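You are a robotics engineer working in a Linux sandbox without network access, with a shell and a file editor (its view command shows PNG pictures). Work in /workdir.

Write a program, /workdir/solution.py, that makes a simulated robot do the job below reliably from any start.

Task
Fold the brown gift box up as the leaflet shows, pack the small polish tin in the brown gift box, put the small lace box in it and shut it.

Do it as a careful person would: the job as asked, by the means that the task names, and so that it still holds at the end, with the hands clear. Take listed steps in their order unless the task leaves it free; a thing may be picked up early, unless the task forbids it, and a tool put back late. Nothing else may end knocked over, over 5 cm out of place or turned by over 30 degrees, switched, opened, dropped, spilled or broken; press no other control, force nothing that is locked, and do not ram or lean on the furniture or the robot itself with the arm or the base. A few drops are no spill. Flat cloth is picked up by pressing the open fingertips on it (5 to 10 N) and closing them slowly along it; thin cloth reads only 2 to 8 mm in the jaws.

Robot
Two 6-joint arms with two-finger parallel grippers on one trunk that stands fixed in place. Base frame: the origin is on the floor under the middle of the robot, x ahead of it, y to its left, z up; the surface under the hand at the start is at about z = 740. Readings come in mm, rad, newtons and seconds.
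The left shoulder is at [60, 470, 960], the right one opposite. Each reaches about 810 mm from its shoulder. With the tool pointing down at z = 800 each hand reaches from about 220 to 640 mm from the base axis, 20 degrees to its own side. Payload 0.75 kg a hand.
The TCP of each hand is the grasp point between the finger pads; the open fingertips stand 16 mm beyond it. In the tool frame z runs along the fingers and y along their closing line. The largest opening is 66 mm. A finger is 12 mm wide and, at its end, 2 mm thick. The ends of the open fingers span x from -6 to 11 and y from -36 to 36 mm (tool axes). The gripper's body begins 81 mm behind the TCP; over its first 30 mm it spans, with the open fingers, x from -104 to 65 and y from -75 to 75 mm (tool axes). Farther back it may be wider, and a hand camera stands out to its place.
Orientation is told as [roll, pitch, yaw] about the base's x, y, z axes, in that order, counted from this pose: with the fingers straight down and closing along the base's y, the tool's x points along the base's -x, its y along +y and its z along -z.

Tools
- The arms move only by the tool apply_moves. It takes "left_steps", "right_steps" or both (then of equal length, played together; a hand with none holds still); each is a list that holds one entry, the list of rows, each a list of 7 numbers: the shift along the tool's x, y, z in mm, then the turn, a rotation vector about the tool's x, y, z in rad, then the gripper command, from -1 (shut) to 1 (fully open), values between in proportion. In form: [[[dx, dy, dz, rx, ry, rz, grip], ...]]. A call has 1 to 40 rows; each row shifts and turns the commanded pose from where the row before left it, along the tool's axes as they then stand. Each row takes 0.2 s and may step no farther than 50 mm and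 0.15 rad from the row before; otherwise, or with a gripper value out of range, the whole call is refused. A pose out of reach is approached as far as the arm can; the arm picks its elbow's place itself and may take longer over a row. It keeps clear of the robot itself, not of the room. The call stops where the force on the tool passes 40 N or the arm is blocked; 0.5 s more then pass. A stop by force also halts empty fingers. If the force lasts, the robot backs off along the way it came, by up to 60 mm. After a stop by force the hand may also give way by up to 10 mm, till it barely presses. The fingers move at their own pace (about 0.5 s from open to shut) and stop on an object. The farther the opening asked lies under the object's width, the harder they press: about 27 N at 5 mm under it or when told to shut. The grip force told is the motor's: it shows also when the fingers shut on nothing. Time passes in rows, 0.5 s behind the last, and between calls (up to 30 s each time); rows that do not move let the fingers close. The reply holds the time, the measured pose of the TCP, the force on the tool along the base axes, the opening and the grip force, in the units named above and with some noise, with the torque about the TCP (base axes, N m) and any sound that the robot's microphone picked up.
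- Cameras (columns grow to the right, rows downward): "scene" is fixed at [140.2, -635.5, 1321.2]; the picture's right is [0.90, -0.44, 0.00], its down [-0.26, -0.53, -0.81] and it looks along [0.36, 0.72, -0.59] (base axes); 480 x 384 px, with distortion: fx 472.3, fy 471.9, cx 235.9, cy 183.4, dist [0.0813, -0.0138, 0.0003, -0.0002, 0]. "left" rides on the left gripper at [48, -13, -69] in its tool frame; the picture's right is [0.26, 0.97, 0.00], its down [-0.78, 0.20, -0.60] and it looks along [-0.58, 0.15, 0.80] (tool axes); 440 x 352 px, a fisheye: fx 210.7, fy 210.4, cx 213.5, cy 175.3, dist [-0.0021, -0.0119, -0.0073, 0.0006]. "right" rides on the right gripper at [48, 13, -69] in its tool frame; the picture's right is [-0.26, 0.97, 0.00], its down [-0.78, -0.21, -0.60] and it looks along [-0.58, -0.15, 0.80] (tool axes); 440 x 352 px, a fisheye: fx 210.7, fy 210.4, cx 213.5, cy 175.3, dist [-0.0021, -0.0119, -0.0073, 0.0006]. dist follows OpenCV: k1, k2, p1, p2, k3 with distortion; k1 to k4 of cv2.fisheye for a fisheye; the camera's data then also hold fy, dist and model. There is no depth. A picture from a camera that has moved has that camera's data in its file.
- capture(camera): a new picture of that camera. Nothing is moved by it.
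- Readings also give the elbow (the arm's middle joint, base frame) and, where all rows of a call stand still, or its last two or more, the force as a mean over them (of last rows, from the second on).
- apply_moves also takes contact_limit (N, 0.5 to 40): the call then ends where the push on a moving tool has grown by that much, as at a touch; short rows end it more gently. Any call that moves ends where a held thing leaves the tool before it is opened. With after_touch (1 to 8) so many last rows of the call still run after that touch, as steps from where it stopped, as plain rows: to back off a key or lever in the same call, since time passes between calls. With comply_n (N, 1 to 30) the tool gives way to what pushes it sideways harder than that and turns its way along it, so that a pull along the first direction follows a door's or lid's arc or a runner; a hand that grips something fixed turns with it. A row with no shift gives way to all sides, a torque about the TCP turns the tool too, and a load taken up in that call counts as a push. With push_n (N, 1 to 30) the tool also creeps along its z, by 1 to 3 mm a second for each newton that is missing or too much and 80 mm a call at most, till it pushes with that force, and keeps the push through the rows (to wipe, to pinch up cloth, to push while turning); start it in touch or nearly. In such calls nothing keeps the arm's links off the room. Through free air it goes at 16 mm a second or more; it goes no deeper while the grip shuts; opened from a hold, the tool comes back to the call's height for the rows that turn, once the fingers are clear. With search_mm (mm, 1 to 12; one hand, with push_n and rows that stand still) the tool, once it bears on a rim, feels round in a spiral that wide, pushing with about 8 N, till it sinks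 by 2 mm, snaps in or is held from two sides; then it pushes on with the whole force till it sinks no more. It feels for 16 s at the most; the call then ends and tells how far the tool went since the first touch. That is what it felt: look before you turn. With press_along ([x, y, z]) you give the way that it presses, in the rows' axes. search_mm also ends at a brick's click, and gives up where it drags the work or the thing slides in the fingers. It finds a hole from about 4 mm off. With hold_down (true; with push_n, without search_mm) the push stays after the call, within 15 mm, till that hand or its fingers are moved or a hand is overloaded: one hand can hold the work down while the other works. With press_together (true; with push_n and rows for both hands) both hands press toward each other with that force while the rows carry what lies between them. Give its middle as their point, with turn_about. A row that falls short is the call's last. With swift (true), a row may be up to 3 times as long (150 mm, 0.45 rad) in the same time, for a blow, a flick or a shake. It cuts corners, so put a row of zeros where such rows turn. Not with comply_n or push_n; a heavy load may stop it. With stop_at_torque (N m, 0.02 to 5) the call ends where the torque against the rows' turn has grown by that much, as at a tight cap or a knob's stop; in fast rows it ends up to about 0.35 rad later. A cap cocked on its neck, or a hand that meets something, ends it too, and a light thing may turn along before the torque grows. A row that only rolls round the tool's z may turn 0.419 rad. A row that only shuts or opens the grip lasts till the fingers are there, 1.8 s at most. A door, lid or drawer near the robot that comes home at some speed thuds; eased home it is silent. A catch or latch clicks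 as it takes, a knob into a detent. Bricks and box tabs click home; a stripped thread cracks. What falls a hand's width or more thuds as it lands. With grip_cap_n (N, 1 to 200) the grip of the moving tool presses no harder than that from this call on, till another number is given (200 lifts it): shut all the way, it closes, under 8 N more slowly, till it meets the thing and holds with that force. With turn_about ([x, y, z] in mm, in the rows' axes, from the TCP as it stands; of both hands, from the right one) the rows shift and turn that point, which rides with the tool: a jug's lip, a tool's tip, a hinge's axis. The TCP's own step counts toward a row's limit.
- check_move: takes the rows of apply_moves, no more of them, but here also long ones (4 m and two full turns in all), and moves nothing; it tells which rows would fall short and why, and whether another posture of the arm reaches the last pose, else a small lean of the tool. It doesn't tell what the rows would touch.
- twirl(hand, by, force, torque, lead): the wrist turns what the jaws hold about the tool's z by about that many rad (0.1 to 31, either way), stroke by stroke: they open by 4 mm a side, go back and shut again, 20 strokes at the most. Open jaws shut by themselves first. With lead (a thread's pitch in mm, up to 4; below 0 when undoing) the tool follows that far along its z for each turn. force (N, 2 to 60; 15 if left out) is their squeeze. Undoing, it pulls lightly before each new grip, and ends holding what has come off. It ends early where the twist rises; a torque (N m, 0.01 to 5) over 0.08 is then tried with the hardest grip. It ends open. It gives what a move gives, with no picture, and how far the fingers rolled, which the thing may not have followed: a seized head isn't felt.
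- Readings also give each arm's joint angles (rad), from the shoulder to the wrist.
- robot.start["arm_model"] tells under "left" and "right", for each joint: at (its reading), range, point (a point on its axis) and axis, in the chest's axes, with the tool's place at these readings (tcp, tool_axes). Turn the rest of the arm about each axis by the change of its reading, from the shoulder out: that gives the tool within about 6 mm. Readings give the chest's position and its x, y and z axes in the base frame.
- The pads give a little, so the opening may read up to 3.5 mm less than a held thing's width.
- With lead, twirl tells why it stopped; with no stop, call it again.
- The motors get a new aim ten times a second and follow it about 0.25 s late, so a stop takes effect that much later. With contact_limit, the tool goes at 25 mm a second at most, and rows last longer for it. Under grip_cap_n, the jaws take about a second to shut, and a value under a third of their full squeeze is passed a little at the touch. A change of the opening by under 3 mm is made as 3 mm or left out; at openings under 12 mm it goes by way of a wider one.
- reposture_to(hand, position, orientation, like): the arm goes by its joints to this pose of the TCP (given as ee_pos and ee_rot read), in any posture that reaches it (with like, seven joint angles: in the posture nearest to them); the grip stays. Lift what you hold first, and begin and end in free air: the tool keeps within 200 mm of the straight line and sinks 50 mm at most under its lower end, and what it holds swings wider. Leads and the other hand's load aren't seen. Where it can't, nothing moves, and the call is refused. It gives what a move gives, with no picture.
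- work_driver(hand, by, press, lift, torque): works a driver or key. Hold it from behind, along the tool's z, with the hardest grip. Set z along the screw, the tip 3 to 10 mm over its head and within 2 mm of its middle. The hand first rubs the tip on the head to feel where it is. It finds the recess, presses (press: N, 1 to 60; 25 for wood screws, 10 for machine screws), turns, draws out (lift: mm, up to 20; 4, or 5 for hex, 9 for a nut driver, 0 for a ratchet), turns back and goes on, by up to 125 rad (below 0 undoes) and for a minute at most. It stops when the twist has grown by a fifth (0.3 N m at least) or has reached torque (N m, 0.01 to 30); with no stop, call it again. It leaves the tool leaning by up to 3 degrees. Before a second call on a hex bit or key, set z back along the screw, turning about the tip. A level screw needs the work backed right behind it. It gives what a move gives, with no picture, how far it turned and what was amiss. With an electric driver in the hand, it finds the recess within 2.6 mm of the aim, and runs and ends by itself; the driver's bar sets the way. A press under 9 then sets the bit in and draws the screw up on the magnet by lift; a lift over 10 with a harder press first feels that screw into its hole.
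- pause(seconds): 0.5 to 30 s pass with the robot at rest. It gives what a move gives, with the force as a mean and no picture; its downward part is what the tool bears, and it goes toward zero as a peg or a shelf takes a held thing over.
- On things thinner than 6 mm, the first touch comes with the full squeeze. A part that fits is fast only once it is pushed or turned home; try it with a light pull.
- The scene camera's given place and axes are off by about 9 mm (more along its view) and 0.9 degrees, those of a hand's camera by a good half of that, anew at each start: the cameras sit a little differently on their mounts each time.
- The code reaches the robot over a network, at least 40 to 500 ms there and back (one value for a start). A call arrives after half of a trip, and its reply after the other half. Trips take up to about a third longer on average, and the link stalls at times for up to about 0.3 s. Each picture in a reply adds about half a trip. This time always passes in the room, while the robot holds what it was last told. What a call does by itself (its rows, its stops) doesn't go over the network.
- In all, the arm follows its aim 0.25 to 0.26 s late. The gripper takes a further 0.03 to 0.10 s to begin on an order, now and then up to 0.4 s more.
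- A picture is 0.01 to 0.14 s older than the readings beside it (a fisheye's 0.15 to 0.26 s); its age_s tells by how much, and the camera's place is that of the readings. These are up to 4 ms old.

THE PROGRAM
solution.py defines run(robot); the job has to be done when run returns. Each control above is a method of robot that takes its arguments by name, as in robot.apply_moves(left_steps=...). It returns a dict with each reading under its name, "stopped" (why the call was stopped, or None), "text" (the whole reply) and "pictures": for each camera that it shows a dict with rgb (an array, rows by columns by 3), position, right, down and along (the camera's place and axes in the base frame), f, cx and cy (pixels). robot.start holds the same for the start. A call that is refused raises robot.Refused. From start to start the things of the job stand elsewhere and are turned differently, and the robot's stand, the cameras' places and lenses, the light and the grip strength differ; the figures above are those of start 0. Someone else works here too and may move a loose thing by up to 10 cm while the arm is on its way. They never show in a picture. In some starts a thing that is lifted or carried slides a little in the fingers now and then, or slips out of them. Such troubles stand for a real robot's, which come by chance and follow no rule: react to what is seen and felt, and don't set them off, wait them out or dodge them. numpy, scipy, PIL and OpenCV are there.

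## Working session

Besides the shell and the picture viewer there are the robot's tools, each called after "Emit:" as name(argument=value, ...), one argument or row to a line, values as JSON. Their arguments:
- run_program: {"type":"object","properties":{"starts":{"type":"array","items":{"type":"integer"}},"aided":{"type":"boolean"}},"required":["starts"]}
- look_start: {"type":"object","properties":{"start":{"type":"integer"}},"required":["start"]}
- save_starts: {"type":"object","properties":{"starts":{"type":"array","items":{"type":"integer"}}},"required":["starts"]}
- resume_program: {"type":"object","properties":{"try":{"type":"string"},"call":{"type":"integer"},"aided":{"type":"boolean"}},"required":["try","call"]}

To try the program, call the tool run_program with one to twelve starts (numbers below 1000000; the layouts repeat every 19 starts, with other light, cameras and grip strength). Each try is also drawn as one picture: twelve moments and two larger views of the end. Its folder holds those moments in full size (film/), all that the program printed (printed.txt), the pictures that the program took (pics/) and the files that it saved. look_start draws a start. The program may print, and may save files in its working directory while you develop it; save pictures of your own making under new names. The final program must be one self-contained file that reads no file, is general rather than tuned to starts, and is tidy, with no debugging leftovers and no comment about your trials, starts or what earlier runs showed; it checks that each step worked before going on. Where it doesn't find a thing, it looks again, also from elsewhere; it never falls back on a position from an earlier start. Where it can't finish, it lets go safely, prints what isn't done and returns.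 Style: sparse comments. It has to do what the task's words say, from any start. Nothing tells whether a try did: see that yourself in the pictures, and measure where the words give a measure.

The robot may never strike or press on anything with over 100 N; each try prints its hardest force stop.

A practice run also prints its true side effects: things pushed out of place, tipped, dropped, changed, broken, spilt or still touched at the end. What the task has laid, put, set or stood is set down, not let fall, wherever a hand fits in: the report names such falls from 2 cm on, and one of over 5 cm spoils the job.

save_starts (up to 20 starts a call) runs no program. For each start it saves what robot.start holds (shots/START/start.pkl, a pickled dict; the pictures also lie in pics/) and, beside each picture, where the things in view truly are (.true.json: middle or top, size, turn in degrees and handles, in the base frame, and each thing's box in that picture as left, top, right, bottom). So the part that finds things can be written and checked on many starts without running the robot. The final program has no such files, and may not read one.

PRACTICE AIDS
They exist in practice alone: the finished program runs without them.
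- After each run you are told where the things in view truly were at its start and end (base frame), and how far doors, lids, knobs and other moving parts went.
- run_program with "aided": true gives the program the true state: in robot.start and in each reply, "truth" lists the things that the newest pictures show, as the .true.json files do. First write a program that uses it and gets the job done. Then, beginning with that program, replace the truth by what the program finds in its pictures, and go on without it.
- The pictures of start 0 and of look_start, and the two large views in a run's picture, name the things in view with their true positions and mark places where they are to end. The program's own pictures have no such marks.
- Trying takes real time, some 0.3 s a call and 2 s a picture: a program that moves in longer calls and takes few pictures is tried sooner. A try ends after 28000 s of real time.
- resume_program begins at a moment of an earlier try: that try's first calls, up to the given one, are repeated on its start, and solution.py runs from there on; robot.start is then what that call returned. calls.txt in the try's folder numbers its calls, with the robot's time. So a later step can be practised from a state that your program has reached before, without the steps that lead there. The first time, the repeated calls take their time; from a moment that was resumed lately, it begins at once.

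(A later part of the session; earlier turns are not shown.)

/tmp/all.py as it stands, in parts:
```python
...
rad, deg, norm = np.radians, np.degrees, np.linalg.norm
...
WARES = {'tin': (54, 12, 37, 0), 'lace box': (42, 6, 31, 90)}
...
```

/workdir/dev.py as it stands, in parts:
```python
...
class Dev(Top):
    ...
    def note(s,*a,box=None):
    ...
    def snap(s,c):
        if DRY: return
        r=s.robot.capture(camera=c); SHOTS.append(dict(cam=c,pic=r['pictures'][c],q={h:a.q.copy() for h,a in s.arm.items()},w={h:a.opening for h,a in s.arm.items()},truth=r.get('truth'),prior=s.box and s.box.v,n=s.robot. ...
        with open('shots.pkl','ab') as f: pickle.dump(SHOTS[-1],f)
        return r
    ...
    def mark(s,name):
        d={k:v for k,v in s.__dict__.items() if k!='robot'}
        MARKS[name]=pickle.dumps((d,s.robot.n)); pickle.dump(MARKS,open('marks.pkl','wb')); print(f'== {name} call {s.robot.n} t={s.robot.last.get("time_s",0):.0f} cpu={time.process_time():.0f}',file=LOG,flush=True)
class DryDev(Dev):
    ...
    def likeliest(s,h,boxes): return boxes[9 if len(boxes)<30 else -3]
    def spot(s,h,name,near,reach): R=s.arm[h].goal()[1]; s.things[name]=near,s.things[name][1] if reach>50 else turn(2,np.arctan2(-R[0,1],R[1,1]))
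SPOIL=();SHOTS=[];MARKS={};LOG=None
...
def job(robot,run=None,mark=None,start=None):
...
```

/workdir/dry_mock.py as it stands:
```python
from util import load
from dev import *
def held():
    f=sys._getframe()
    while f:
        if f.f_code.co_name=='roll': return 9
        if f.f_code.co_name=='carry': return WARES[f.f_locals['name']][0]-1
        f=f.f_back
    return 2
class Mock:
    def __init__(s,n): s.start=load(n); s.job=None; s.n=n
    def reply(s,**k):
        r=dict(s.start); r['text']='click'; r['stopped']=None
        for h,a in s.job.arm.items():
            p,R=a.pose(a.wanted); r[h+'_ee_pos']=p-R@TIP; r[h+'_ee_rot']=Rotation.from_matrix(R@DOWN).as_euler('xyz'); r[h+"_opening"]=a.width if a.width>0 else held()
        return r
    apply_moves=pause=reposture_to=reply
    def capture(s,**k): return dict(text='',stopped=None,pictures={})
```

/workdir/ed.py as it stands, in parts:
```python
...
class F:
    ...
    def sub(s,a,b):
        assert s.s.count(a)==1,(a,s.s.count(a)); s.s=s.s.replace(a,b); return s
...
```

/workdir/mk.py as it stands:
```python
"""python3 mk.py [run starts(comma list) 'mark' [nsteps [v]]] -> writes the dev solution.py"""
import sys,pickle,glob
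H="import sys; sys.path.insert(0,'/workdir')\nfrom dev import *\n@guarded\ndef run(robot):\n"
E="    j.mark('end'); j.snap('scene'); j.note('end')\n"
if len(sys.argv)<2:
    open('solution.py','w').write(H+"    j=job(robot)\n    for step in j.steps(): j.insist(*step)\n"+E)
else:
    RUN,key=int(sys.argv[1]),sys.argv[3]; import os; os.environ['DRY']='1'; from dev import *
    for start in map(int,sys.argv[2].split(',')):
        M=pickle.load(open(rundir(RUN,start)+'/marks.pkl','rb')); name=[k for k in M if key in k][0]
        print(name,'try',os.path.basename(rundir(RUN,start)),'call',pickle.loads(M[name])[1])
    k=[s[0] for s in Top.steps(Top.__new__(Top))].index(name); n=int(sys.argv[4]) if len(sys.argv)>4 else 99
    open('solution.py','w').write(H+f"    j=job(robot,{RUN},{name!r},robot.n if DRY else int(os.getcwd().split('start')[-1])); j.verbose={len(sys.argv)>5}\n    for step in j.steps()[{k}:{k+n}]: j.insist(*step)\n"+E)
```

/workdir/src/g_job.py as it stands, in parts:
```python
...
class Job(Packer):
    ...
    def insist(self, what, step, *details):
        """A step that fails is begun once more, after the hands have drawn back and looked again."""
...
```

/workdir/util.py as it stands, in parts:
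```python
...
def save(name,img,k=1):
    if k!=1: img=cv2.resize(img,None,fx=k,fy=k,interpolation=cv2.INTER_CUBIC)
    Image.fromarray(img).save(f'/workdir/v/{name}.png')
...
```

```bash
cd /workdir && sed -n 321,601p src/e_fold.py; cat ed.py summ.py
```

```text
                         [(wall - 10, bent - 10), (min(wall + 15, 86), min(bent + 25, 130)), (88, 135), (90, 156)], float)
        stages = np.concatenate([np.linspace(a, b, int(norm(b - a) / 14) + 1, False) for a, b in zip(knots, knots[1:])] + [knots[-1:]])
        ways, Rs, widths, pushes = [], [], [], []
        for wall, over in stages:
            box = self.box.but({'front wall': wall, 'wall top': over * .6, 'inner wall': over * .4})
            R, t = box.frames()['inner wall']
            tool = axes @ aim(90, (c[:, 0] + 4) * np.interp(over, (100, 160), (1, 0)) - 4, c[:, 1], c[:, 2])
            finger = tool[:, :, 1] * np.sign(tool[:, :, 1] @ inward)[:, None]
            tip = R @ [0, -121.3 - np.interp(over, (110, 160), (36, 38)), 0] + t + c[:, 3:] * axes[:, 0]
            tip -= R[:, 2] * standoff(tool, finger, -R[:, 2], 10)[:, None]
            behind = (tip - box.on('front wall', [0, -114.7, -CARD / 2])) @ inward + np.interp(over, (60, 100, 150), (25, 14, 8))
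            widths.append(np.clip(behind / (finger @ inward), 30, WIDE))
            ways.append(tip - finger * widths[-1][:, None] / 2)
            Rs.append(tool)
            pushes.append(R[:, 2] * np.interp(over, (5, 15, 40, 100, 150), (1, 4, 4, 2, 3)))
        ways = np.stack([ways[0] + 50 * UP - 30 * inward, ways[0] + 20 * pushes[0] / -norm(pushes[0])] + ways, 1)
        Rs, widths = np.stack(Rs[:1] * 2 + Rs, 1), np.stack(widths[:1] * 2 + widths, 1)
        liking = (24 - c[:, 0]) / 8 + (c[:, 1] / 28) ** 2
        blocks = self.box.blocks(family('front wall') + ['left front ear', 'right front ear'])
        i, cost = self.choose(hand, ways, Rs, widths, liking, blocks)
        swept = self.arm[hand].balls(ways[i, ::2], Rs[i, ::2], widths[i, ::2])
        spots = [(x, y) for x in (place * .6, 0, -place * .6) for y in (25, 40, 10)] + [(0, 54)]
        blocks = self.box.blocks(['base']) + [b for over in (10, 35, 60, 90) for b in self.swung(
            'front wall', {'front wall': 92, 'wall top': over * .8, 'inner wall': over * .2})]
        *hold, more = self.plan_press(OTHER[hand], spots, blocks, swept)
        more += self.plan_seat(OTHER[hand], swept[-1])[2]
        way = [to(*w) for w in zip(ways[i], Rs[i], widths[i], [np.zeros(3)] * 2 + pushes)]
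        return dict(way=way, down=2 + np.argmax(stages[:, 1] > 100), hold=hold, cost=cost + more,
                    sprung=[{'front wall': 50, 'wall top': 55, 'inner wall': inner} for inner in (25, 65)])

    def plan_seat(self, hand, balls):
        """A press on the wall's top, with the fingertips lying across it."""
        box = self.box.but({**ROLLED, 'wall top': 70, 'inner wall': 110})
        c = grid((0, 180, 30, 150), (10, 20, 30, 38), (0, 10, -10), (90, -90, 60, -60, 120, -120), (50, -50, 62, -62, 72, -72))
        Rs = box.axes() @ aim(*c[:, :4].T)
        p = box.at(np.c_[c[:, 4], 0 * c[:, 4] - 61, 53 + 5 * abs(Rs[:, 2, 0])])
        liking = c[:, 1] / 40 + abs(c[:, 2]) / 15 + abs(Rs[:, :, 0] @ box.axes()[:, 0]) * 1.5 + (c[:, 0] % 180 > 0)
        liking[inside(self.rims, p) < 15] = np.inf
        blocks = box.blocks(family('front wall') + ['left front ear', 'right front ear'])
        i, cost = self.choose(hand, np.stack([p, p + 50 * UP, hover(p, Rs)], 1), Rs, 0., liking, blocks, balls)
        return p[i], Rs[i], cost

    def reach_seat(self, hand):
        """The robot may keep its arms farther apart than planned; then a roomier pose is tried."""
        for gap in (0, 20, 40):
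            p, R, _ = self.plan_seat(hand, self.balls_of(OTHER[hand]) + gap * np.r_[np.eye(3), -np.eye(3)][:, None])
            try:
                return self.press(hand, p, R, 12, exact=True)
            except Short:
                self.note('short')  # dev
                self.rise(hand)
                self.anchor(hand)
        raise Trouble('the hands are in each other\'s way')

    def roll(self, hand, plan):
        """Rolls the inner wall over the ears and presses its tabs into the floor."""
        other, arm, way = OTHER[hand], self.arm[hand], plan['way']
        self.press(other, *plan['hold'], force=20)
        self.travel(hand, *way[0][:3], self.box.blocks())
        self.move({hand: way[1]}, 12, exact=True)
        over, down = way[2:plan['down']], way[plan['down']:]
        self.move({hand: over, other: against(over, 20)}, 5, persist=2)
        self.note('over')  # dev
        self.move({hand: down, other: against(down, 20)}, 2.5, persist=3)
        self.note('down')  # dev
        if arm.astray()[2] > 20:
            raise Trouble('the inner wall does not go over')
        clicks = self.clicks
        self.pinch_wall(hand)
        self.rise(other)
        p, R = arm.tip()
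        inward = R[:, 1] * np.sign(R[:, 1] @ self.box.axes()[:, 1])
        centre = p + inward * 63.3 - self.box.axes()[:, 0] * (self.box.axes()[:, 0] @ (p - self.box.at([0, 0, 0])))
        self.box = self.box.but({'x': centre[0], 'y': centre[1], 'yaw': deg(np.arctan2(-inward[0], inward[1])) % 360, **ROLLED})
        self.reach_seat(other)
        for force in (18, 21, 21):
            self.grip(hand, 0, 5, grip_cap_n=3)
            self.move({other: to(force=-force * UP)}, 5, rest=3)
            self.note('seat', arm.opening)  # dev
            self.move({other: to(force=-6 * UP)}, 5)
            if self.clicks > clicks:
                break
            self.grip(hand, 0, 5, grip_cap_n=200)
        self.grip(hand, 30, 4, grip_cap_n=200)
        self.note('seated')  # dev
        self.rise(other)
        self.home(other)
        self.rise(hand)

    def pinch_wall(self, hand):
        """The tabs drag on the floor, so the jaws go low and rock, which lifts the inner wall."""
        arm, along = self.arm[hand], self.box.axes()[:, 0]
        p, R = arm.goal()

        def rocked(angle, width=None, force=None):
            return {hand: to(p, from_vec(along * rad(angle)) @ R, width, force)}

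        self.move({hand: to(force=-5 * UP), OTHER[hand]: to(force=-20 * UP)}, persist=2)
        for attempt in range(4):
            self.grip(hand, 0, 5, persist=2)
            self.note('pinched', arm.opening)  # dev
            for angle in (4, 8, 12, 16):
                if arm.opening > 10.5:
                    self.move(rocked(angle, force=np.zeros(3)), 2, rest=1, persist=2)
            self.note('rocked', arm.opening)  # dev
            if arm.opening > 11:
                self.pause(5)
                self.note('waited', arm.opening)  # dev
            if arm.opening < 11:
                break
            p = p - 2 * UP * (attempt < 2)
            self.grip(hand, 28, 2, persist=2)
            self.move(rocked(-3, force=-4 * UP), 3, persist=2)
            self.bear_down(hand, 2)
            self.note('lowered', arm.opening)  # dev
        self.move(rocked(4, force=np.zeros(3)), 3, persist=2)
        self.note('level', arm.opening)  # dev
        if not 4 < arm.opening < 12:
            raise Trouble('the double wall is not between the fingers')

    def tipped(self, wall, lid):
        """The box tipped backward, with these angles in its creases and the lid flat on the table."""
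        box = self.box.but({'rock': wall + lid, 'back wall': wall, 'lid': lid})
        x, y, z = self.box.at([0, LID_CREASE, CARD / 2]) - box.on('lid', [0, LID_CREASE, 0])
        return box.but({'x': box['x'] + x, 'y': box['y'] + y, 'z': box['z'] + z})

    def plan_back(self, hand, side):
        """The jaws take a side wall and tip the whole box backward, while the lid is held down."""
        c = grid((44, 36, 28), (0, 8, -8), (0, 180), (-22, -8))
        stages = [(wall, 0) for wall in np.linspace(0, 84, 11)] + [(50, 34), (48, 14)]
        boxes = [self.tipped(*stage) for stage in stages]
        spots = np.c_[side * 86.6 + 0 * c[:, 3], c[:, 3], 27 + 0 * c[:, 3]]
        ways = np.stack([box.on('base', spots) for box in boxes], 1)
        ways = np.concatenate([ways[:, :1] + [75 * UP, 32 * UP], ways], 1)
        Rs = np.stack([box.frames()['base'][0] @ aim(90, *c[:, :3].T) for box in boxes[:1] * 2 + boxes], 1)
        widths = [36] * 2 + [0] * len(boxes)
        i, cost = self.choose(hand, ways, Rs, widths, (44 - c[:, 0]) / 20 + abs(c[:, 1]) / 8 + (c[:, 3] + 22) / 30, [], jump=1)
        blocks = [b for box in boxes[::5] for b in box.blocks(['back wall', 'lid'])]
        spots = [(-side * x, y) for y in (160, 190) for x in (0, 20, 35)]
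        *hold, more = self.plan_press(OTHER[hand], spots, blocks, self.arm[hand].balls(ways[i, 2::2], Rs[i, 2::2], 0.), edge=35)
        pushes = [self.box.axes() @ [0, min(wall / 6, 4.5), -wall / 13] for wall, _ in stages[:-2]]
        return dict(way=[to(*w, 0 * UP) for w in zip(ways[i], Rs[i], widths)], pushes=pushes, boxes=boxes, hold=hold, cost=cost + more)

    def raise_back(self, hand, plan):
        other, way, arc, boxes = OTHER[hand], plan['way'], plan['way'][2:], plan['boxes']
        flat = int(self.box['back wall'] / 8.4 + .5)
        self.travel(hand, *way[0][:3], self.box.blocks())
        self.move({hand: [way[1], to(arc[0][0])]}, 10)
        self.grip(hand, 0)
        self.move({hand: arc[:flat + 1]}, 8)
        self.box = boxes[flat]
        self.press(other, *plan['hold'], 18, 35)
        self.note('held', self.arm[hand].opening)  # dev
        ahead = [(*waypoint[:3], push) for waypoint, push in zip(arc, plan['pushes'])][flat:]
        self.move({hand: ahead, other: against(ahead, 18, .6)}, 7)
        self.note('top')  # dev
        self.pause(8)
        self.move({hand: arc[-2], other: to(force=-18 * UP)}, 6)
        self.note('lid')  # dev
        self.pause(6)
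        self.move({hand: arc[-1]}, 8)
        self.box = boxes[-1]
        self.rise(other)
        self.home(other)
        self.note('free')  # dev
        self.box = boxes[0]
        self.move({hand: arc[6::-1]}, 8)
        self.grip(hand, 30)
        self.move({hand: way[1::-1]}, 8)

    def closing(self, slope, flap=None, forward=0):
        """The box while its lid, at this angle from the table, is being shut."""
        wall = np.interp(slope, (min(slope_of(self.box), 129), 130), (self.box['back wall'], 90))
        x, y, _ = self.box.at([0, -forward, 0])
        flap = flap or min(self.box['lid flap'], 62)
        return self.box.but({'x': x, 'y': y, 'rock': 0, 'back wall': wall, 'lid': slope - wall, 'lid flap': flap})

    def front_ways(self, slope):
        """For the hand in front: to be a stop, back for a look, round the flap and down with it, and out."""
        stages = [(slope, flap) for flap in np.linspace(min(self.box['lid flap'], 62) - 25, 119, 5)]
        stages += [(max(slope + 1, 151), 120), (max(slope + 3, 155), 121), (max(slope + 3, 161), 120), (168, 108)]
        tuck = [self.closing(at, flap).on('lid flap', [0, 237.3 + np.interp(at, (152, 161, 168), (30, 22, 13)), -CARD / 2 - 3.5])
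                for at, flap in stages]
        stop, back, out = [self.box.at([(0, y, z) for y, z in way]) for way in (
            [(-110, 100), (-86, 24), (-74, 24)], [(-100, 40), (-115, 130)], [(-76, 62), (-100, 90)])]
        return stop, back, tuck, out

    def plan_shut(self, hand, deeper):
        """One hand lies astride the lid's crease; the other is a stop, and then tucks the flap in."""
        axes = self.box.axes()
        half = int(np.clip(slope_of(self.box), 151, 166))
        slopes = np.r_[np.linspace(slope_of(self.box) - 10, half, 8), np.maximum((153.5, 157, 163, 170), half)]
        c = grid((0,), range(-24, 25, 8), (90, -90))
        ways, Rs, widths = [], [], []
        for slope in slopes:
            box = self.closing(slope)
            upper = box.on('lid', [0, LID_CREASE + 57, -CARD / 2 - 1.5])
            lower = self.closing(max(slope, 153)).on('back wall', [0, 102, -CARD / 2 - 2])
            across = axes.T @ (self.closing(max(slope, 153)).on('lid', [0, LID_CREASE + 57, -CARD / 2 - 1.5]) - lower)
            tool = axes @ aim(-90, np.interp(slope, (80, 153), (22, 0)) + deg(np.arctan2(across[2], -across[1])), c[:, 1], c[:, 2])
            finger = tool[:, :, 1] * np.sign(tool[:, 2:, 1])
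            widths.append(norm(across) - np.interp(slope, (35, 70), (26, 0)))
            ways.append(upper - finger * widths[-1] / 2 - tool[:, :, 2] * 5 * abs(np.sin(rad(c[:, 1:2]))))
            Rs.append(tool)
        ways = np.stack([ways[0] + 40 * UP + 50 * axes[:, 1]] + ways, 1)
        Rs, widths = np.stack(Rs[:1] + Rs, 1), widths[:1] + widths
        i, cost = self.choose(hand, ways, Rs, widths, abs(c[:, 1]) / 12, self.box.blocks(family('back wall') + ['base']))
        swept = self.arm[hand].balls(ways[i, -5:], Rs[i, -5:], widths[-5:])

        way = np.concatenate(self.front_ways(half - 4))
        s = grid((90,), (36, 44, 52), range(-16, 17, 8), (0, 180))
        tools = axes @ aim(*s.T)
        liking = abs(s[:, 2]) / 10 + abs(s[:, 1] - 48) / 15
        k, more = self.choose(OTHER[hand], np.tile(way, (len(s), 1, 1)), tools, 30., liking, [], swept)
        return dict(way=[to(*w) for w in zip(ways[i], Rs[i], widths)], half=half, deeper=deeper, R=tools[k], wedged=OTHER[hand],
                    sprung=[{'back wall': 52, 'lid': 52, 'lid flap': flap} for flap in (58, 78)], cost=cost + more)

    def shut(self, hand, plan):
        """Brings the lid down with its flap inside the front wall; it then stands a little ajar."""
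        other, arm, way, ahead = OTHER[hand], self.arm[hand], plan['way'], self.box.axes()[:, 1]
        stop, back = self.front_ways(plan['half'])[:2]
        self.travel(other, stop[0], plan['R'], 30., self.box.blocks())
        self.move({other: [to(p) for p in stop[1:]]}, 8)
        self.travel(hand, *way[0][:3], self.box.blocks())
        self.move({hand: way[1]}, 10, exact=self.box['lid'] < 30)
        self.move({hand: way[2:8]}, 6, rest=2)
        # Going back up would overshoot and free the box, so what the hand is off comes out of the way still left.
        lift = np.clip(-arm.astray()[2] - 1, -9, 7) * UP
        way = [to(p + lift, R, width) for p, R, width, _ in way[8:]]
        self.move({hand: way[0]}, 6, rest=1)
        self.note('half', lift[2].round())  # dev
        self.move({other: [to(p) for p in back]}, 10, rest=2)
        seen = self.likeliest(other, [self.closing(plan['half'] + more, forward=4.5) for more in range(-14, 4)])
        tuck, out = self.front_ways(slope_of(seen))[2:]
        if self.spoil: self.spoil, tuck, out = self.spoil - 1, [p - 11 * ahead for p in tuck], out - [8 * ahead, 0 * UP]  # dev
        self.move({other: to(tuck[0])}, 10, exact=True)

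        def following(p):
            return p + (plan['deeper'] + np.clip((arm.astray() - self.arm[other].astray()) @ ahead, -6, 6)) * ahead

        for p, push in zip(tuck[1:5], (.5, 2, 3, 3.5)):
            self.move({other: to(following(p), force=push * ahead), hand: to(force=-.7 * push * ahead)}, 4, rest=1)
        self.note('tucked', (arm.astray() @ ahead).round(1), (self.arm[other].astray() @ ahead).round(1))  # dev
        self.snap(other)  # dev
        for waypoint, p in zip(way[1:], tuck[5:]):
            self.move({hand: to(*waypoint[:3], -3 * ahead - 3 * UP), other: to(following(p), force=3 * ahead)}, 4, rest=1)
            self.note('down', (arm.astray() @ ahead).round(1), (self.arm[other].astray() @ ahead).round(1))  # dev
        self.bear_down(hand, 4, 2)
        self.move({other: to(out[0], force=np.zeros(3)), hand: to(force=arm.force * UP)}, 3, rest=1)
        self.move({other: to(out[1])}, 8)
        self.note('out')  # dev
        self.pause(10)
        self.note('dwelt')  # dev
        self.rise(hand)
        self.rise(other)

    def bear_down(self, hand, within, steps=4):
        """Presses harder, step by step, till the hand has come down to its goal."""
        arm = self.arm[hand]
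        for _ in range(steps):
            if arm.astray()[2] < within:
                break
            self.move({hand: to(force=arm.force - 2.5 * UP)}, rest=2)
            self.note('bear')  # dev

    def plan_latch(self, hand, lower):
        """A press on the front of a lid that is tucked in but stands ajar."""
        p, R, cost = self.plan_press(hand, [(0, -36)], self.box.blocks(['lid']), self.balls_of(OTHER[hand]), SHUT_HEIGHT)
        return dict(p=p, R=R, lower=lower, sprung=[{'back wall': 52, 'lid': 56, 'lid flap': 78}], cost=cost)

    def latch(self, hand, plan):
        p = plan['p']
        self.press(hand, p + 16.5 * UP, plan['R'], 0, 27, exact=True)
        self.note('front')  # dev
        # A flap that has caught on the wall's top holds the lid higher, and must not be crushed.
        if self.arm[hand].astray()[2] < 7:
            self.move({hand: to(p - plan['lower'] * UP)}, 5, rest=2)
            self.bear_down(hand, 2)
            self.pause(6)
            self.note('pressed')  # dev
        self.rise(hand)
"""edit helpers"""
class F:
    def __init__(s,n): s.n='/workdir/src/'+n.removesuffix('.py')+'.py' if '/' not in n else n; s.s=open(s.n).read()
    def rep(s,a,b,new):
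        i=s.s.index(a); j=s.s.index(b,i) if b else len(s.s); s.s=s.s[:i]+new+s.s[j:]; return s
    def sub(s,a,b):
        assert s.s.count(a)==1,(a,s.s.count(a)); s.s=s.s.replace(a,b); return s
    def save(s): open(s.n,'w').write(s.s)
import sys,glob,re
for d in sorted(glob.glob(f'runs/{int(sys.argv[1]):03d}_*'),key=lambda d:int(d.split('start')[1])):
    L=open(d+'/log.txt').read().split('\n'); out=[]; cur=''; n={}
    for l in L:
        if l.startswith('=='): cur=re.sub(r'(folding|raising|packing)( up| in)? the ','',l[3:l.index(' call')]); cpu=l.split('cpu=')[1]
        if re.match(r'\d+ (do|tin|lace box) ',l): n[cur]=n.get(cur,0)+1
        for k in ('TROUBLE ','INSIST ','VANTAGE '):
            if k in l: out.append(cur+': '+k[0]+' '+l.split(k)[1][:48])
    err=[l for l in L if re.match(r'\w+(\.\w+)?(Error|Trouble|Blocked|Refused)?: ',l)]
    print(d.split('_')[1],'RETRY',{k:v for k,v in n.items() if v>1},'shifts',sum(' shift ' in l for l in L),'cpu',cpu,[f'{o} x{out.count(o)}' for o in dict.fromkeys(out)],err[-1:] or '',cur)
```

```bash
cd /workdir && sed -i 's/if reach>50 else turn/if reach!=35 else turn/' dev.py && python3 - <<'E'
from ed import F
F('d_see').sub("# Half of each thing's rim, the normals there, and its height.\n","").save()
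E
python3 mk.py; time OMP_NUM_THREADS=1 python3 dry.py 0 | tail -60; cat dry.py; cat util.py
```

```text
== finding the things call 0 t=0 cpu=1
== making room call 4 t=0 cpu=1
== raising the lid call 4 t=0 cpu=1
4 ease 1.9 | 
4 do lift_lid right 0.8 | 
== making room for the sides call 16 t=0 cpu=2
== folding up the left side call 16 t=0 cpu=2
16 search 1 [435. -20. 135.] 3.1 | 
16 shift right [435. -20. 135.] 2.3 | 
23 do crease right 2.0 | 
== folding up the right side call 45 t=0 cpu=3
45 do crease left 1.7 | 
== making room for the ears call 67 t=0 cpu=6
== folding in the right front ear call 67 t=0 cpu=6
67 do fold_ear left 1.1 | 
== folding in the left back ear call 80 t=0 cpu=7
80 do fold_ear right 1.1 | 
== folding in the left front ear call 93 t=0 cpu=8
93 search 1 [420.  20. 197.] 3.0 | 
93 shift left [420.  20. 197.] 0.1 | 
100 do fold_ear left 1.1 | 
== folding in the right back ear call 113 t=0 cpu=9
113 do fold_ear right 1.0 | 
== folding up the front wall call 126 t=0 cpu=10
126 do crease left 1.2 | 
== rolling the inner wall over call 145 t=0 cpu=11
145 do roll left 3.0 | 
== folding the right lid wing call 168 t=0 cpu=13
168 search 1 [400.  90. 195.] 2.7 | 
168 shift left [400.  90. 195.] 0.0 | 
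175 do crease right 2.4 | 
== folding the lid flap call 192 t=0 cpu=15
192 do crease right 2.1 | 
== folding the left lid wing call 208 t=0 cpu=15
208 search 1 [415.  60. 145.] 2.8 | 
208 shift left [415.  60. 145.] 0.0 | 
215 do crease right 1.3 | 
== raising the back wall call 233 t=0 cpu=16
233 do raise_back left 1.1 | 
== packing the tin call 252 t=0 cpu=17
252 tin left 1.4 [ 37.   3. 180.   0.] | 
== packing the lace box call 264 t=0 cpu=18
264 lace box left 2.3 [-31.   3. 270.   0.] | 
== shutting the box call 276 t=0 cpu=18
276 do shut right 2.4 | 
295 dwelt | 
299 do latch left 0.5 | 
304 pressed | 
== end call 307 t=0 cpu=19
307 end | 
dry ok 18.0 s
"""kinematic dry run of solution.py: python3 dry.py [start]"""
import sys,os,runpy,time
os.environ['DRY']='1'
from util import load
import dev; from dev import *
from dry_mock import Mock
os.makedirs('/tmp/dry',exist_ok=True); os.chdir('/tmp/dry'); t=time.time()
runpy.run_path('/workdir/solution.py')['run'](Mock(int(sys.argv[1]) if len(sys.argv)>1 else 0)); print('dry ok',round(time.time()-t,1),'s')
import numpy as np, cv2, pickle, json
from PIL import Image
def load(s): return pickle.load(open(f'/workdir/shots/{s}/start.pkl','rb'))
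def truth(s):
    out={}
    for c in ('scene','left','right'):
        for t in json.load(open(f'/workdir/shots/{s}/pics/000_{c}.true.json'))['things']:
            out.setdefault(t['name'],t)
    return out
def save(name,img,k=1):
    if k!=1: img=cv2.resize(img,None,fx=k,fy=k,interpolation=cv2.INTER_CUBIC)
    Image.fromarray(img).save(f'/workdir/v/{name}.png')
def sheet(name,ims,cols=3,k=1):
    h=max(i.shape[0] for i in ims); w=max(i.shape[1] for i in ims)
    rows=(len(ims)+cols-1)//cols
    S=np.zeros((rows*h,cols*w,3),np.uint8)
    for n,i in enumerate(ims):
        S[n//cols*h:n//cols*h+i.shape[0],n%cols*w:n%cols*w+i.shape[1]]=i
    save(name,S,k)
def shots(run,start=None):
    import glob
    d=sorted(glob.glob(f'/workdir/runs/{run:03d}_start{"*" if start is None else start}'))[0]
    out=[]
    with open(d+'/shots.pkl','rb') as f:
        while True:
            try: x=pickle.load(f)
            except EOFError: return out
            out+=x if isinstance(x,list) else [x]
def showshots(run,start,ks,cols=3,k=1):
    S=shots(run,start); ims=[]
    for i in ks:
        im=np.ascontiguousarray(np.asarray(S[i]['pic']['rgb'])); cv2.putText(im,f"{start} #{i} {S[i]['cam']}",(3,14),0,.5,(255,255,0),1); ims.append(im)
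    sheet('a',ims,cols,k)
real	0m19.435s
user	0m18.425s
sys	0m0.445s
```

```bash
cd /workdir && cat > solution.py <<'E'
import sys; sys.path.insert(0,'/workdir')
from dev import *
@guarded
def run(robot):
    j=job(robot)
    j.insist('finding',j.get_bearings)
    for name in WARES:
        place=j.things[name][0]
        j.insist('moving '+name,j.transfer,name,j.lay_bys,lambda name: norm(j.things[name][0]-place)>30)
    j.mark('end'); j.snap('scene'); j.note('end')
E
OMP_NUM_THREADS=1 python3 dry.py 0 | tail
```

```text
== finding call 0 t=0 cpu=1
== moving tin call 4 t=0 cpu=1
4 tin left 2.5 [ 120. -350.  240.    0.] | 
== moving lace box call 16 t=0 cpu=3
16 lace box left 3.1 [ -70. -320.   60.    0.] | 
== end call 28 t=0 cpu=3
28 end | 
dry ok 2.4 s
```

Emit:
run_program(
  starts=[160,2,5,13,18],
  aided=true,
)

```text
start 160: the program ran to its end; ended at 260 s after 80 calls; force stops 0; side effects: none; picture: runs/077_start160/film.png
truly, at the start (base frame, mm): brown gift box middle [418.0, -239.0, 741.0], turned 143.0 degrees; small polish tin middle [519.0, 4.0, 749.0], turned -115.0 degrees; brown gift box inside top [417.0, -241.0, 743.0], turned 143.0 degrees; small lace box middle [620.0, -72.0, 749.0], turned -119.0 degrees; brown gift box back wall middle [363.0, -312.0, 741.0], turned to -0.0 degrees (shut 90.0, open 0.0); brown gift box left back ear middle [452.0, -378.0, 741.0], turned to 0.0 degrees (shut 90.0, open 0.0); brown gift box lid middle [312.0, -380.0, 741.0], turned to -0.0 degrees (shut 90.0, open 0.0); brown gift box left lid wing middle [390.0, -442.0, 741.0], turned to 0.0 degrees (shut 90.0, open 0.0); brown gift box left side middle [506.0, -306.0, 741.0], turned to 0.0 degrees (shut 90.0, open 0.0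); leaflet middle [550.0, -515.0, 873.0], turned -138.0 degrees; brown gift box right back ear middle [275.0, -245.0, 741.0], turned to 0.0 degrees (shut 90.0, open 0.0); brown gift box right lid wing middle [230.0, -322.0, 741.0], turned to 0.0 degrees (shut 90.0, open 0.0); brown gift box lid flap middle [263.0, -444.0, 741.0], turned to 0.0 degrees (shut 90.0, open 0.0); brown gift box right side middle [330.0, -172.0, 741.0], turned to 0.0 degrees (shut 90.0, open 0.0); brown gift box front wall middle [473.0, -167.0, 741.0], turned to -0.0 degrees (shut 90.0, open 0.0); brown gift box left front ear middle [562.0, -232.0, 741.0], turned to -0.0 degrees (shut 90.0, open 0.0)
truly, at the end (base frame, mm): brown gift box middle [418.0, -239.0, 741.0], turned 143.0 degrees; small polish tin middle [296.0, -551.0, 749.0], turned -122.0 degrees; brown gift box inside top [417.0, -241.0, 743.0], turned 143.0 degrees; small lace box middle [686.0, -219.0, 749.0], turned -127.0 degrees; brown gift box right front ear middle [386.0, -99.0, 741.0], turned to -0.0 degrees (shut 90.0, open 0.0); brown gift box right lid wing middle [230.0, -322.0, 741.0], turned to 0.0 degrees (shut 90.0, open 0.0); brown gift box right side middle [330.0, -172.0, 741.0], turned to 0.0 degrees (shut 90.0, open 0.0); brown gift box lid middle [312.0, -380.0, 741.0], turned to -0.0 degrees (shut 90.0, open 0.0); brown gift box lid flap middle [263.0, -444.0, 741.0], turned to 0.0 degrees (shut 90.0, open 0.0); brown gift box right back ear middle [275.0, -245.0, 741.0], turned to 0.0 degrees (shut 90.0, open 0.0); brown gift box back wall middle [363.0, -312.0, 741.0], turned to -0.0 degrees (shut 90.0, open 0.0); brown gift box front wall middle [473.0, -167.0, 741.0], turned to -0.0 degrees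 (shut 90.0, open 0.0); brown gift box wall top middle [489.0, -145.0, 741.0], turned to -0.0 degrees (shut 90.0, open 0.0); brown gift box left lid wing middle [390.0, -442.0, 741.0], turned to 0.0 degrees (shut 90.0, open 0.0); brown gift box inner wall middle [505.0, -123.0, 741.0], turned to -0.0 degrees (shut 90.0, open 0.0); brown gift box left back ear middle [452.0, -378.0, 741.0], turned to 0.0 degrees (shut 90.0, open 0.0)
truly, parts that move: brown gift box back wall turns from 90 (shut) to 0 (open) degrees: -0 at the start, -0 to -0 on the way, -0 at the end; brown gift box left back ear turns from 90 (shut) to 0 (open) degrees: 0 at the start, 0 to 0 on the way, 0 at the end; brown gift box lid turns from 90 (shut) to 0 (open) degrees: -0 at the start, -0 to -0 on the way, -0 at the end; brown gift box left lid wing turns from 90 (shut) to 0 (open) degrees: 0 at the start, 0 to 0 on the way, 0 at the end; brown gift box left side turns from 90 (shut) to 0 (open) degrees: 0 at the start, 0 to 0 on the way, 0 at the end; brown gift box right back ear turns from 90 (shut) to 0 (open) degrees: 0 at the start, 0 to 0 on the way, 0 at the end; brown gift box right lid wing turns from 90 (shut) to 0 (open) degrees: 0 at the start, 0 to 0 on the way, 0 at the end; brown gift box lid flap turns from 90 (shut) to 0 (open) degrees: 0 at the start, 0 to 0 on the way, 0 at the end

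start 2: the program ran to its end; ended at 254 s after 80 calls; force stops 0; side effects: none; picture: runs/077_start2/film.png
truly, at the start (base frame, mm): brown gift box middle [456.0, 42.0, 741.0], turned 150.0 degrees; small polish tin middle [344.0, 313.0, 749.0], turned -52.0 degrees; brown gift box inside top [456.0, 40.0, 743.0], turned 150.0 degrees; small lace box middle [524.0, 301.0, 749.0], turned -67.0 degrees; shoe cream jar middle [378.0, 455.0, 766.0], turned -85.0 degrees; shoe cream jar middle [463.0, 455.0, 766.0], turned -100.0 degrees; shoe cream jar middle [548.0, 455.0, 766.0], turned -70.0 degrees; foot rest middle [403.0, 540.0, 753.0], turned 0.0 degrees; brown gift box right front ear middle [408.0, 177.0, 741.0], turned to -0.0 degrees (shut 90.0, open 0.0); thumb nut middle [528.0, 540.0, 747.0], turned 0.0 degrees; brown gift box inner wall middle [530.0, 167.0, 741.0], turned to -0.0 degrees (shut 90.0, open 0.0); brown gift box wall top middle [516.0, 144.0, 741.0], turned to -0.0 degrees (shut 90.0, open 0.0); brown gift box right side middle [361.0, 98.0, 741.0], turned to 0.0 degrees (shut 90.0, open 0.0); brown gift box front wall middle [502.0, 120.0, 741.0], turned to -0.0 degrees (shut 90.0, open 0.0); thumb nut middle [588.0, 540.0, 747.0], turned 0.0 degrees; top rail middle [463.0, 630.0, 751.0], turned 0.0 degrees
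truly, at the end (base frame, mm): brown gift box middle [456.0, 42.0, 741.0], turned 150.0 degrees; small polish tin middle [316.0, 589.0, 749.0], turned -22.0 degrees; brown gift box inside top [456.0, 40.0, 743.0], turned 150.0 degrees; small lace box middle [299.0, 365.0, 749.0], turned -90.0 degrees; brown gift box lid middle [367.0, -110.0, 741.0], turned to -0.0 degrees (shut 90.0, open 0.0); brown gift box right side middle [361.0, 98.0, 741.0], turned to 0.0 degrees (shut 90.0, open 0.0); brown gift box lid flap middle [326.0, -180.0, 741.0], turned to 0.0 degrees (shut 90.0, open 0.0); brown gift box right front ear middle [408.0, 177.0, 741.0], turned to -0.0 degrees (shut 90.0, open 0.0); brown gift box right lid wing middle [280.0, -62.0, 741.0], turned to 0.0 degrees (shut 90.0, open 0.0); brown gift box back wall middle [410.0, -37.0, 741.0], turned to -0.0 degrees (shut 90.0, open 0.0); brown gift box left lid wing middle [452.0, -163.0, 741.0], turned to 0.0 degrees (shut 90.0, open 0.0); brown gift box right back ear middle [315.0, 20.0, 741.0], turned to 0.0 degrees (shut 90.0, open 0.0); brown gift box left back ear middle [506.0, -92.0, 741.0], turned to 0.0 degrees (shut 90.0, open 0.0); brown gift box front wall middle [502.0, 120.0, 741.0], turned to -0.0 degrees (shut 90.0, open 0.0); brown gift box wall top middle [516.0, 144.0, 741.0], turned to -0.0 degrees (shut 90.0, open 0.0); brown gift box inner wall middle [530.0, 167.0, 741.0], turned to -0.0 degrees (shut 90.0, open 0.0)
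truly, parts that move: brown gift box right front ear turns from 90 (shut) to 0 (open) degrees: -0 at the start, -0 to -0 on the way, -0 at the end; brown gift box inner wall turns from 90 (shut) to 0 (open) degrees: -0 at the start, -0 to -0 on the way, -0 at the end; brown gift box wall top turns from 90 (shut) to 0 (open) degrees: -0 at the start, -0 to -0 on the way, -0 at the end; brown gift box right side turns from 90 (shut) to 0 (open) degrees: 0 at the start, 0 to 0 on the way, 0 at the end; brown gift box front wall turns from 90 (shut) to 0 (open) degrees: -0 at the start, -0 to -0 on the way, -0 at the end; brown gift box left front ear turns from 90 (shut) to 0 (open) degrees: -0 at the start, -0 to -0 on the way, -0 at the end; brown gift box left side turns from 90 (shut) to 0 (open) degrees: 0 at the start, 0 to 0 on the way, 0 at the end; brown gift box back wall turns from 90 (shut) to 0 (open) degrees: -0 at the start, -0 to -0 on the way, -0 at the end

start 5: the program ran to its end; ended at 266 s after 87 calls; force stops 0; side effects: none; picture: runs/077_start5/film.png
truly, at the start (base frame, mm): brown gift box middle [435.0, 24.0, 741.0], turned -176.0 degrees; small polish tin middle [440.0, 277.0, 749.0], turned -92.0 degrees; brown gift box inside top [435.0, 22.0, 743.0], turned -176.0 degrees; small lace box middle [554.0, 217.0, 749.0], turned -96.0 degrees; brown gift box right back ear middle [331.0, -74.0, 741.0], turned to 0.0 degrees (shut 90.0, open 0.0); brown gift box right lid wing middle [348.0, -162.0, 741.0], turned to 0.0 degrees (shut 90.0, open 0.0); brown gift box back wall middle [441.0, -67.0, 741.0], turned to -0.0 degrees (shut 90.0, open 0.0); brown gift box right side middle [324.0, 16.0, 741.0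], turned to -0.0 degrees (shut 90.0, open 0.0); brown gift box inner wall middle [424.0, 169.0, 741.0], turned to -0.0 degrees (shut 90.0, open 0.0); brown gift box lid middle [447.0, -152.0, 741.0], turned to -0.0 degrees (shut 90.0, open 0.0); brown gift box wall top middle [426.0, 142.0, 741.0], turned to -0.0 degrees (shut 90.0, open 0.0); shoe cream jar middle [428.0, 455.0, 766.0], turned -85.0 degrees; brown gift box front wall middle [428.0, 114.0, 741.0], turned to -0.0 degrees (shut 90.0, open 0.0); brown gift box right front ear middle [318.0, 108.0, 741.0], turned to -0.0 degrees (shut 90.0, open 0.0); brown gift box lid flap middle [453.0, -233.0, 741.0], turned to 0.0 degrees (shut 90.0, open 0.0); shoe cream jar middle [513.0, 455.0, 766.0], turned -100.0 degrees
truly, at the end (base frame, mm): brown gift box middle [435.0, 24.0, 741.0], turned -176.0 degrees; small polish tin middle [358.0, 379.0, 749.0], turned -97.0 degrees; brown gift box inside top [435.0, 22.0, 743.0], turned -176.0 degrees; small lace box middle [491.0, 337.0, 749.0], turned -85.0 degrees; brown gift box right lid wing middle [348.0, -162.0, 741.0], turned to 0.0 degrees (shut 90.0, open 0.0); brown gift box right front ear middle [318.0, 108.0, 741.0], turned to -0.0 degrees (shut 90.0, open 0.0); brown gift box right back ear middle [331.0, -74.0, 741.0], turned to 0.0 degrees (shut 90.0, open 0.0); brown gift box wall top middle [426.0, 142.0, 741.0], turned to -0.0 degrees (shut 90.0, open 0.0); brown gift box front wall middle [428.0, 114.0, 741.0], turned to -0.0 degrees (shut 90.0, open 0.0); brown gift box inner wall middle [424.0, 169.0, 741.0], turned to -0.0 degrees (shut 90.0, open 0.0); brown gift box right side middle [324.0, 16.0, 741.0], turned to -0.0 degrees (shut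 90.0, open 0.0); brown gift box lid middle [447.0, -152.0, 741.0], turned to -0.0 degrees (shut 90.0, open 0.0); brown gift box back wall middle [441.0, -67.0, 741.0], turned to -0.0 degrees (shut 90.0, open 0.0); brown gift box lid flap middle [453.0, -233.0, 741.0], turned to 0.0 degrees (shut 90.0, open 0.0); brown gift box left front ear middle [538.0, 124.0, 741.0], turned to -0.0 degrees (shut 90.0, open 0.0); brown gift box left lid wing middle [547.0, -147.0, 741.0], turned to 0.0 degrees (shut 90.0, open 0.0)
truly, parts that move: brown gift box right back ear turns from 90 (shut) to 0 (open) degrees: 0 at the start, 0 to 0 on the way, 0 at the end; brown gift box right lid wing turns from 90 (shut) to 0 (open) degrees: 0 at the start, 0 to 0 on the way, 0 at the end; brown gift box back wall turns from 90 (shut) to 0 (open) degrees: -0 at the start, -0 to -0 on the way, -0 at the end; brown gift box right side turns from 90 (shut) to 0 (open) degrees: -0 at the start, -0 to -0 on the way, -0 at the end; brown gift box inner wall turns from 90 (shut) to 0 (open) degrees: -0 at the start, -0 to -0 on the way, -0 at the end; brown gift box lid turns from 90 (shut) to 0 (open) degrees: -0 at the start, -0 to -0 on the way, -0 at the end; brown gift box wall top turns from 90 (shut) to 0 (open) degrees: -0 at the start, -0 to -0 on the way, -0 at the end; brown gift box front wall turns from 90 (shut) to 0 (open) degrees: -0 at the start, -0 to -0 on the way, -0 at the end

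start 13: the program ran to its end; ended at 919 s after 399 calls; force stops 0; side effects: none; picture: runs/077_start13/film.png
truly, at the start (base frame, mm): brown gift box middle [486.0, 26.0, 741.0], turned -179.0 degrees; small polish tin middle [333.0, 327.0, 749.0], turned -91.0 degrees; brown gift box inside top [486.0, 25.0, 743.0], turned -179.0 degrees; small lace box middle [501.0, 317.0, 749.0], turned -102.0 degrees; brown gift box right back ear middle [377.0, -65.0, 741.0], turned to 0.0 degrees (shut 90.0, open 0.0); brown gift box right side middle [376.0, 25.0, 741.0], turned to 0.0 degrees (shut 90.0, open 0.0); shoe cream jar middle [463.0, 455.0, 766.0], turned -100.0 degrees; shoe cream jar middle [378.0, 455.0, 766.0], turned -85.0 degrees; brown gift box right lid wing middle [388.0, -154.0, 741.0], turned to 0.0 degrees (shut 90.0, open 0.0); brown gift box back wall middle [487.0, -64.0, 741.0], turned to -0.0 degrees (shut 90.0, open 0.0); shoe cream jar middle [548.0, 455.0, 766.0], turned -70.0 degrees; brown gift box right front ear middle [375.0, 118.0, 741.0], turned to -0.0 degrees (shut 90.0, open 0.0); brown gift box lid middle [488.0, -150.0, 741.0], turned to -0.0 degrees (shut 90.0, open 0.0); foot rest middle [403.0, 540.0, 753.0], turned 0.0 degrees; brown gift box front wall middle [485.0, 117.0, 741.0], turned to -0.0 degrees (shut 90.0, open 0.0); thumb nut middle [528.0, 540.0, 747.0], turned 0.0 degrees
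truly, at the end (base frame, mm): brown gift box middle [486.0, 26.0, 741.0], turned -179.0 degrees; small polish tin middle [298.0, 404.0, 749.0], turned -88.0 degrees; brown gift box inside top [486.0, 25.0, 743.0], turned -179.0 degrees; small lace box middle [493.0, 345.0, 749.0], turned -90.0 degrees; shoe cream jar middle [463.0, 455.0, 766.0], turned -100.0 degrees; shoe cream jar middle [548.0, 455.0, 766.0], turned -70.0 degrees; brown gift box right lid wing middle [388.0, -154.0, 741.0], turned to 0.0 degrees (shut 90.0, open 0.0); brown gift box right back ear middle [377.0, -65.0, 741.0], turned to 0.0 degrees (shut 90.0, open 0.0); shoe cream jar middle [378.0, 455.0, 766.0], turned -85.0 degrees; brown gift box inner wall middle [485.0, 171.0, 741.0], turned to -0.0 degrees (shut 90.0, open 0.0); brown gift box lid middle [488.0, -150.0, 741.0], turned to -0.0 degrees (shut 90.0, open 0.0); brown gift box back wall middle [487.0, -64.0, 741.0], turned to -0.0 degrees (shut 90.0, open 0.0); brown gift box wall top middle [485.0, 145.0, 741.0], turned to -0.0 degrees (shut 90.0, open 0.0); brown gift box lid flap middle [489.0, -231.0, 741.0], turned to 0.0 degrees (shut 90.0, open 0.0); brown gift box right side middle [376.0, 25.0, 741.0], turned to 0.0 degrees (shut 90.0, open 0.0); thumb nut middle [528.0, 540.0, 747.0], turned 0.0 degrees
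truly, parts that move: brown gift box right back ear turns from 90 (shut) to 0 (open) degrees: 0 at the start, 0 to 0 on the way, 0 at the end; brown gift box right side turns from 90 (shut) to 0 (open) degrees: 0 at the start, 0 to 0 on the way, 0 at the end; brown gift box right lid wing turns from 90 (shut) to 0 (open) degrees: 0 at the start, 0 to 0 on the way, 0 at the end; brown gift box back wall turns from 90 (shut) to 0 (open) degrees: -0 at the start, -0 to -0 on the way, -0 at the end; brown gift box right front ear turns from 90 (shut) to 0 (open) degrees: -0 at the start, -0 to -0 on the way, -0 at the end; brown gift box lid turns from 90 (shut) to 0 (open) degrees: -0 at the start, -0 to -0 on the way, -0 at the end; brown gift box front wall turns from 90 (shut) to 0 (open) degrees: -0 at the start, -0 to -0 on the way, -0 at the end; brown gift box wall top turns from 90 (shut) to 0 (open) degrees: -0 at the start, -0 to -0 on the way, -0 at the end
carry: the tin is not where it was
moving lace box: the lace box cannot be brought to its place; once more

start 18: the program ran to its end; ended at 237 s after 86 calls; force stops 0; side effects: none; picture: runs/077_start18/film.png
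truly, at the start (base frame, mm): brown gift box middle [473.0, 57.0, 741.0], turned -172.0 degrees; small polish tin middle [339.0, 291.0, 749.0], turned -99.0 degrees; brown gift box inside top [473.0, 56.0, 743.0], turned -172.0 degrees; small lace box middle [448.0, 306.0, 749.0], turned -81.0 degrees; shoe cream jar middle [463.0, 455.0, 766.0], turned -100.0 degrees; shoe cream jar middle [378.0, 455.0, 766.0], turned -85.0 degrees; shoe cream jar middle [548.0, 455.0, 766.0], turned -70.0 degrees; brown gift box right side middle [363.0, 43.0, 741.0], turned to 0.0 degrees (shut 90.0, open 0.0); brown gift box right back ear middle [375.0, -47.0, 741.0], turned to 0.0 degrees (shut 90.0, open 0.0); brown gift box right front ear middle [351.0, 134.0, 741.0], turned to -0.0 degrees (shut 90.0, open 0.0); brown gift box inner wall middle [453.0, 201.0, 741.0], turned to -0.0 degrees (shut 90.0, open 0.0); foot rest middle [403.0, 540.0, 753.0], turned 0.0 degrees; brown gift box right lid wing middle [397.0, -134.0, 741.0], turned to 0.0 degrees (shut 90.0, open 0.0); brown gift box wall top middle [457.0, 174.0, 741.0], turned to -0.0 degrees (shut 90.0, open 0.0); thumb nut middle [528.0, 540.0, 747.0], turned 0.0 degrees; brown gift box back wall middle [485.0, -33.0, 741.0], turned to -0.0 degrees (shut 90.0, open 0.0)
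truly, at the end (base frame, mm): brown gift box middle [473.0, 57.0, 741.0], turned -172.0 degrees; small polish tin middle [297.0, 396.0, 749.0], turned -101.0 degrees; brown gift box inside top [473.0, 56.0, 743.0], turned -172.0 degrees; small lace box middle [476.0, 330.0, 749.0], turned -83.0 degrees; brown gift box right lid wing middle [397.0, -134.0, 741.0], turned to 0.0 degrees (shut 90.0, open 0.0); brown gift box right front ear middle [351.0, 134.0, 741.0], turned to -0.0 degrees (shut 90.0, open 0.0); brown gift box right back ear middle [375.0, -47.0, 741.0], turned to 0.0 degrees (shut 90.0, open 0.0); brown gift box wall top middle [457.0, 174.0, 741.0], turned to -0.0 degrees (shut 90.0, open 0.0); brown gift box front wall middle [461.0, 147.0, 741.0], turned to -0.0 degrees (shut 90.0, open 0.0); brown gift box inner wall middle [453.0, 201.0, 741.0], turned to -0.0 degrees (shut 90.0, open 0.0); brown gift box right side middle [363.0, 43.0, 741.0], turned to 0.0 degrees (shut 90.0, open 0.0); brown gift box lid middle [496.0, -117.0, 741.0], turned to -0.0 degrees (shut 90.0, open 0.0); brown gift box back wall middle [485.0, -33.0, 741.0], turned to -0.0 degrees (shut 90.0, open 0.0); brown gift box lid flap middle [507.0, -198.0, 741.0], turned to 0.0 degrees (shut 90.0, open 0.0); brown gift box left front ear middle [570.0, 164.0, 741.0], turned to -0.0 degrees (shut 90.0, open 0.0); brown gift box left lid wing middle [595.0, -107.0, 741.0], turned to 0.0 degrees (shut 90.0, open 0.0)
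truly, parts that move: brown gift box right side turns from 90 (shut) to 0 (open) degrees: 0 at the start, 0 to 0 on the way, 0 at the end; brown gift box right back ear turns from 90 (shut) to 0 (open) degrees: 0 at the start, 0 to 0 on the way, 0 at the end; brown gift box right front ear turns from 90 (shut) to 0 (open) degrees: -0 at the start, -0 to -0 on the way, -0 at the end; brown gift box inner wall turns from 90 (shut) to 0 (open) degrees: -0 at the start, -0 to -0 on the way, -0 at the end; brown gift box right lid wing turns from 90 (shut) to 0 (open) degrees: 0 at the start, 0 to 0 on the way, 0 at the end; brown gift box wall top turns from 90 (shut) to 0 (open) degrees: -0 at the start, -0 to -0 on the way, -0 at the end; brown gift box back wall turns from 90 (shut) to 0 (open) degrees: -0 at the start, -0 to -0 on the way, -0 at the end; brown gift box front wall turns from 90 (shut) to 0 (open) degrees: -0 at the start, -0 to -0 on the way, -0 at the end
```

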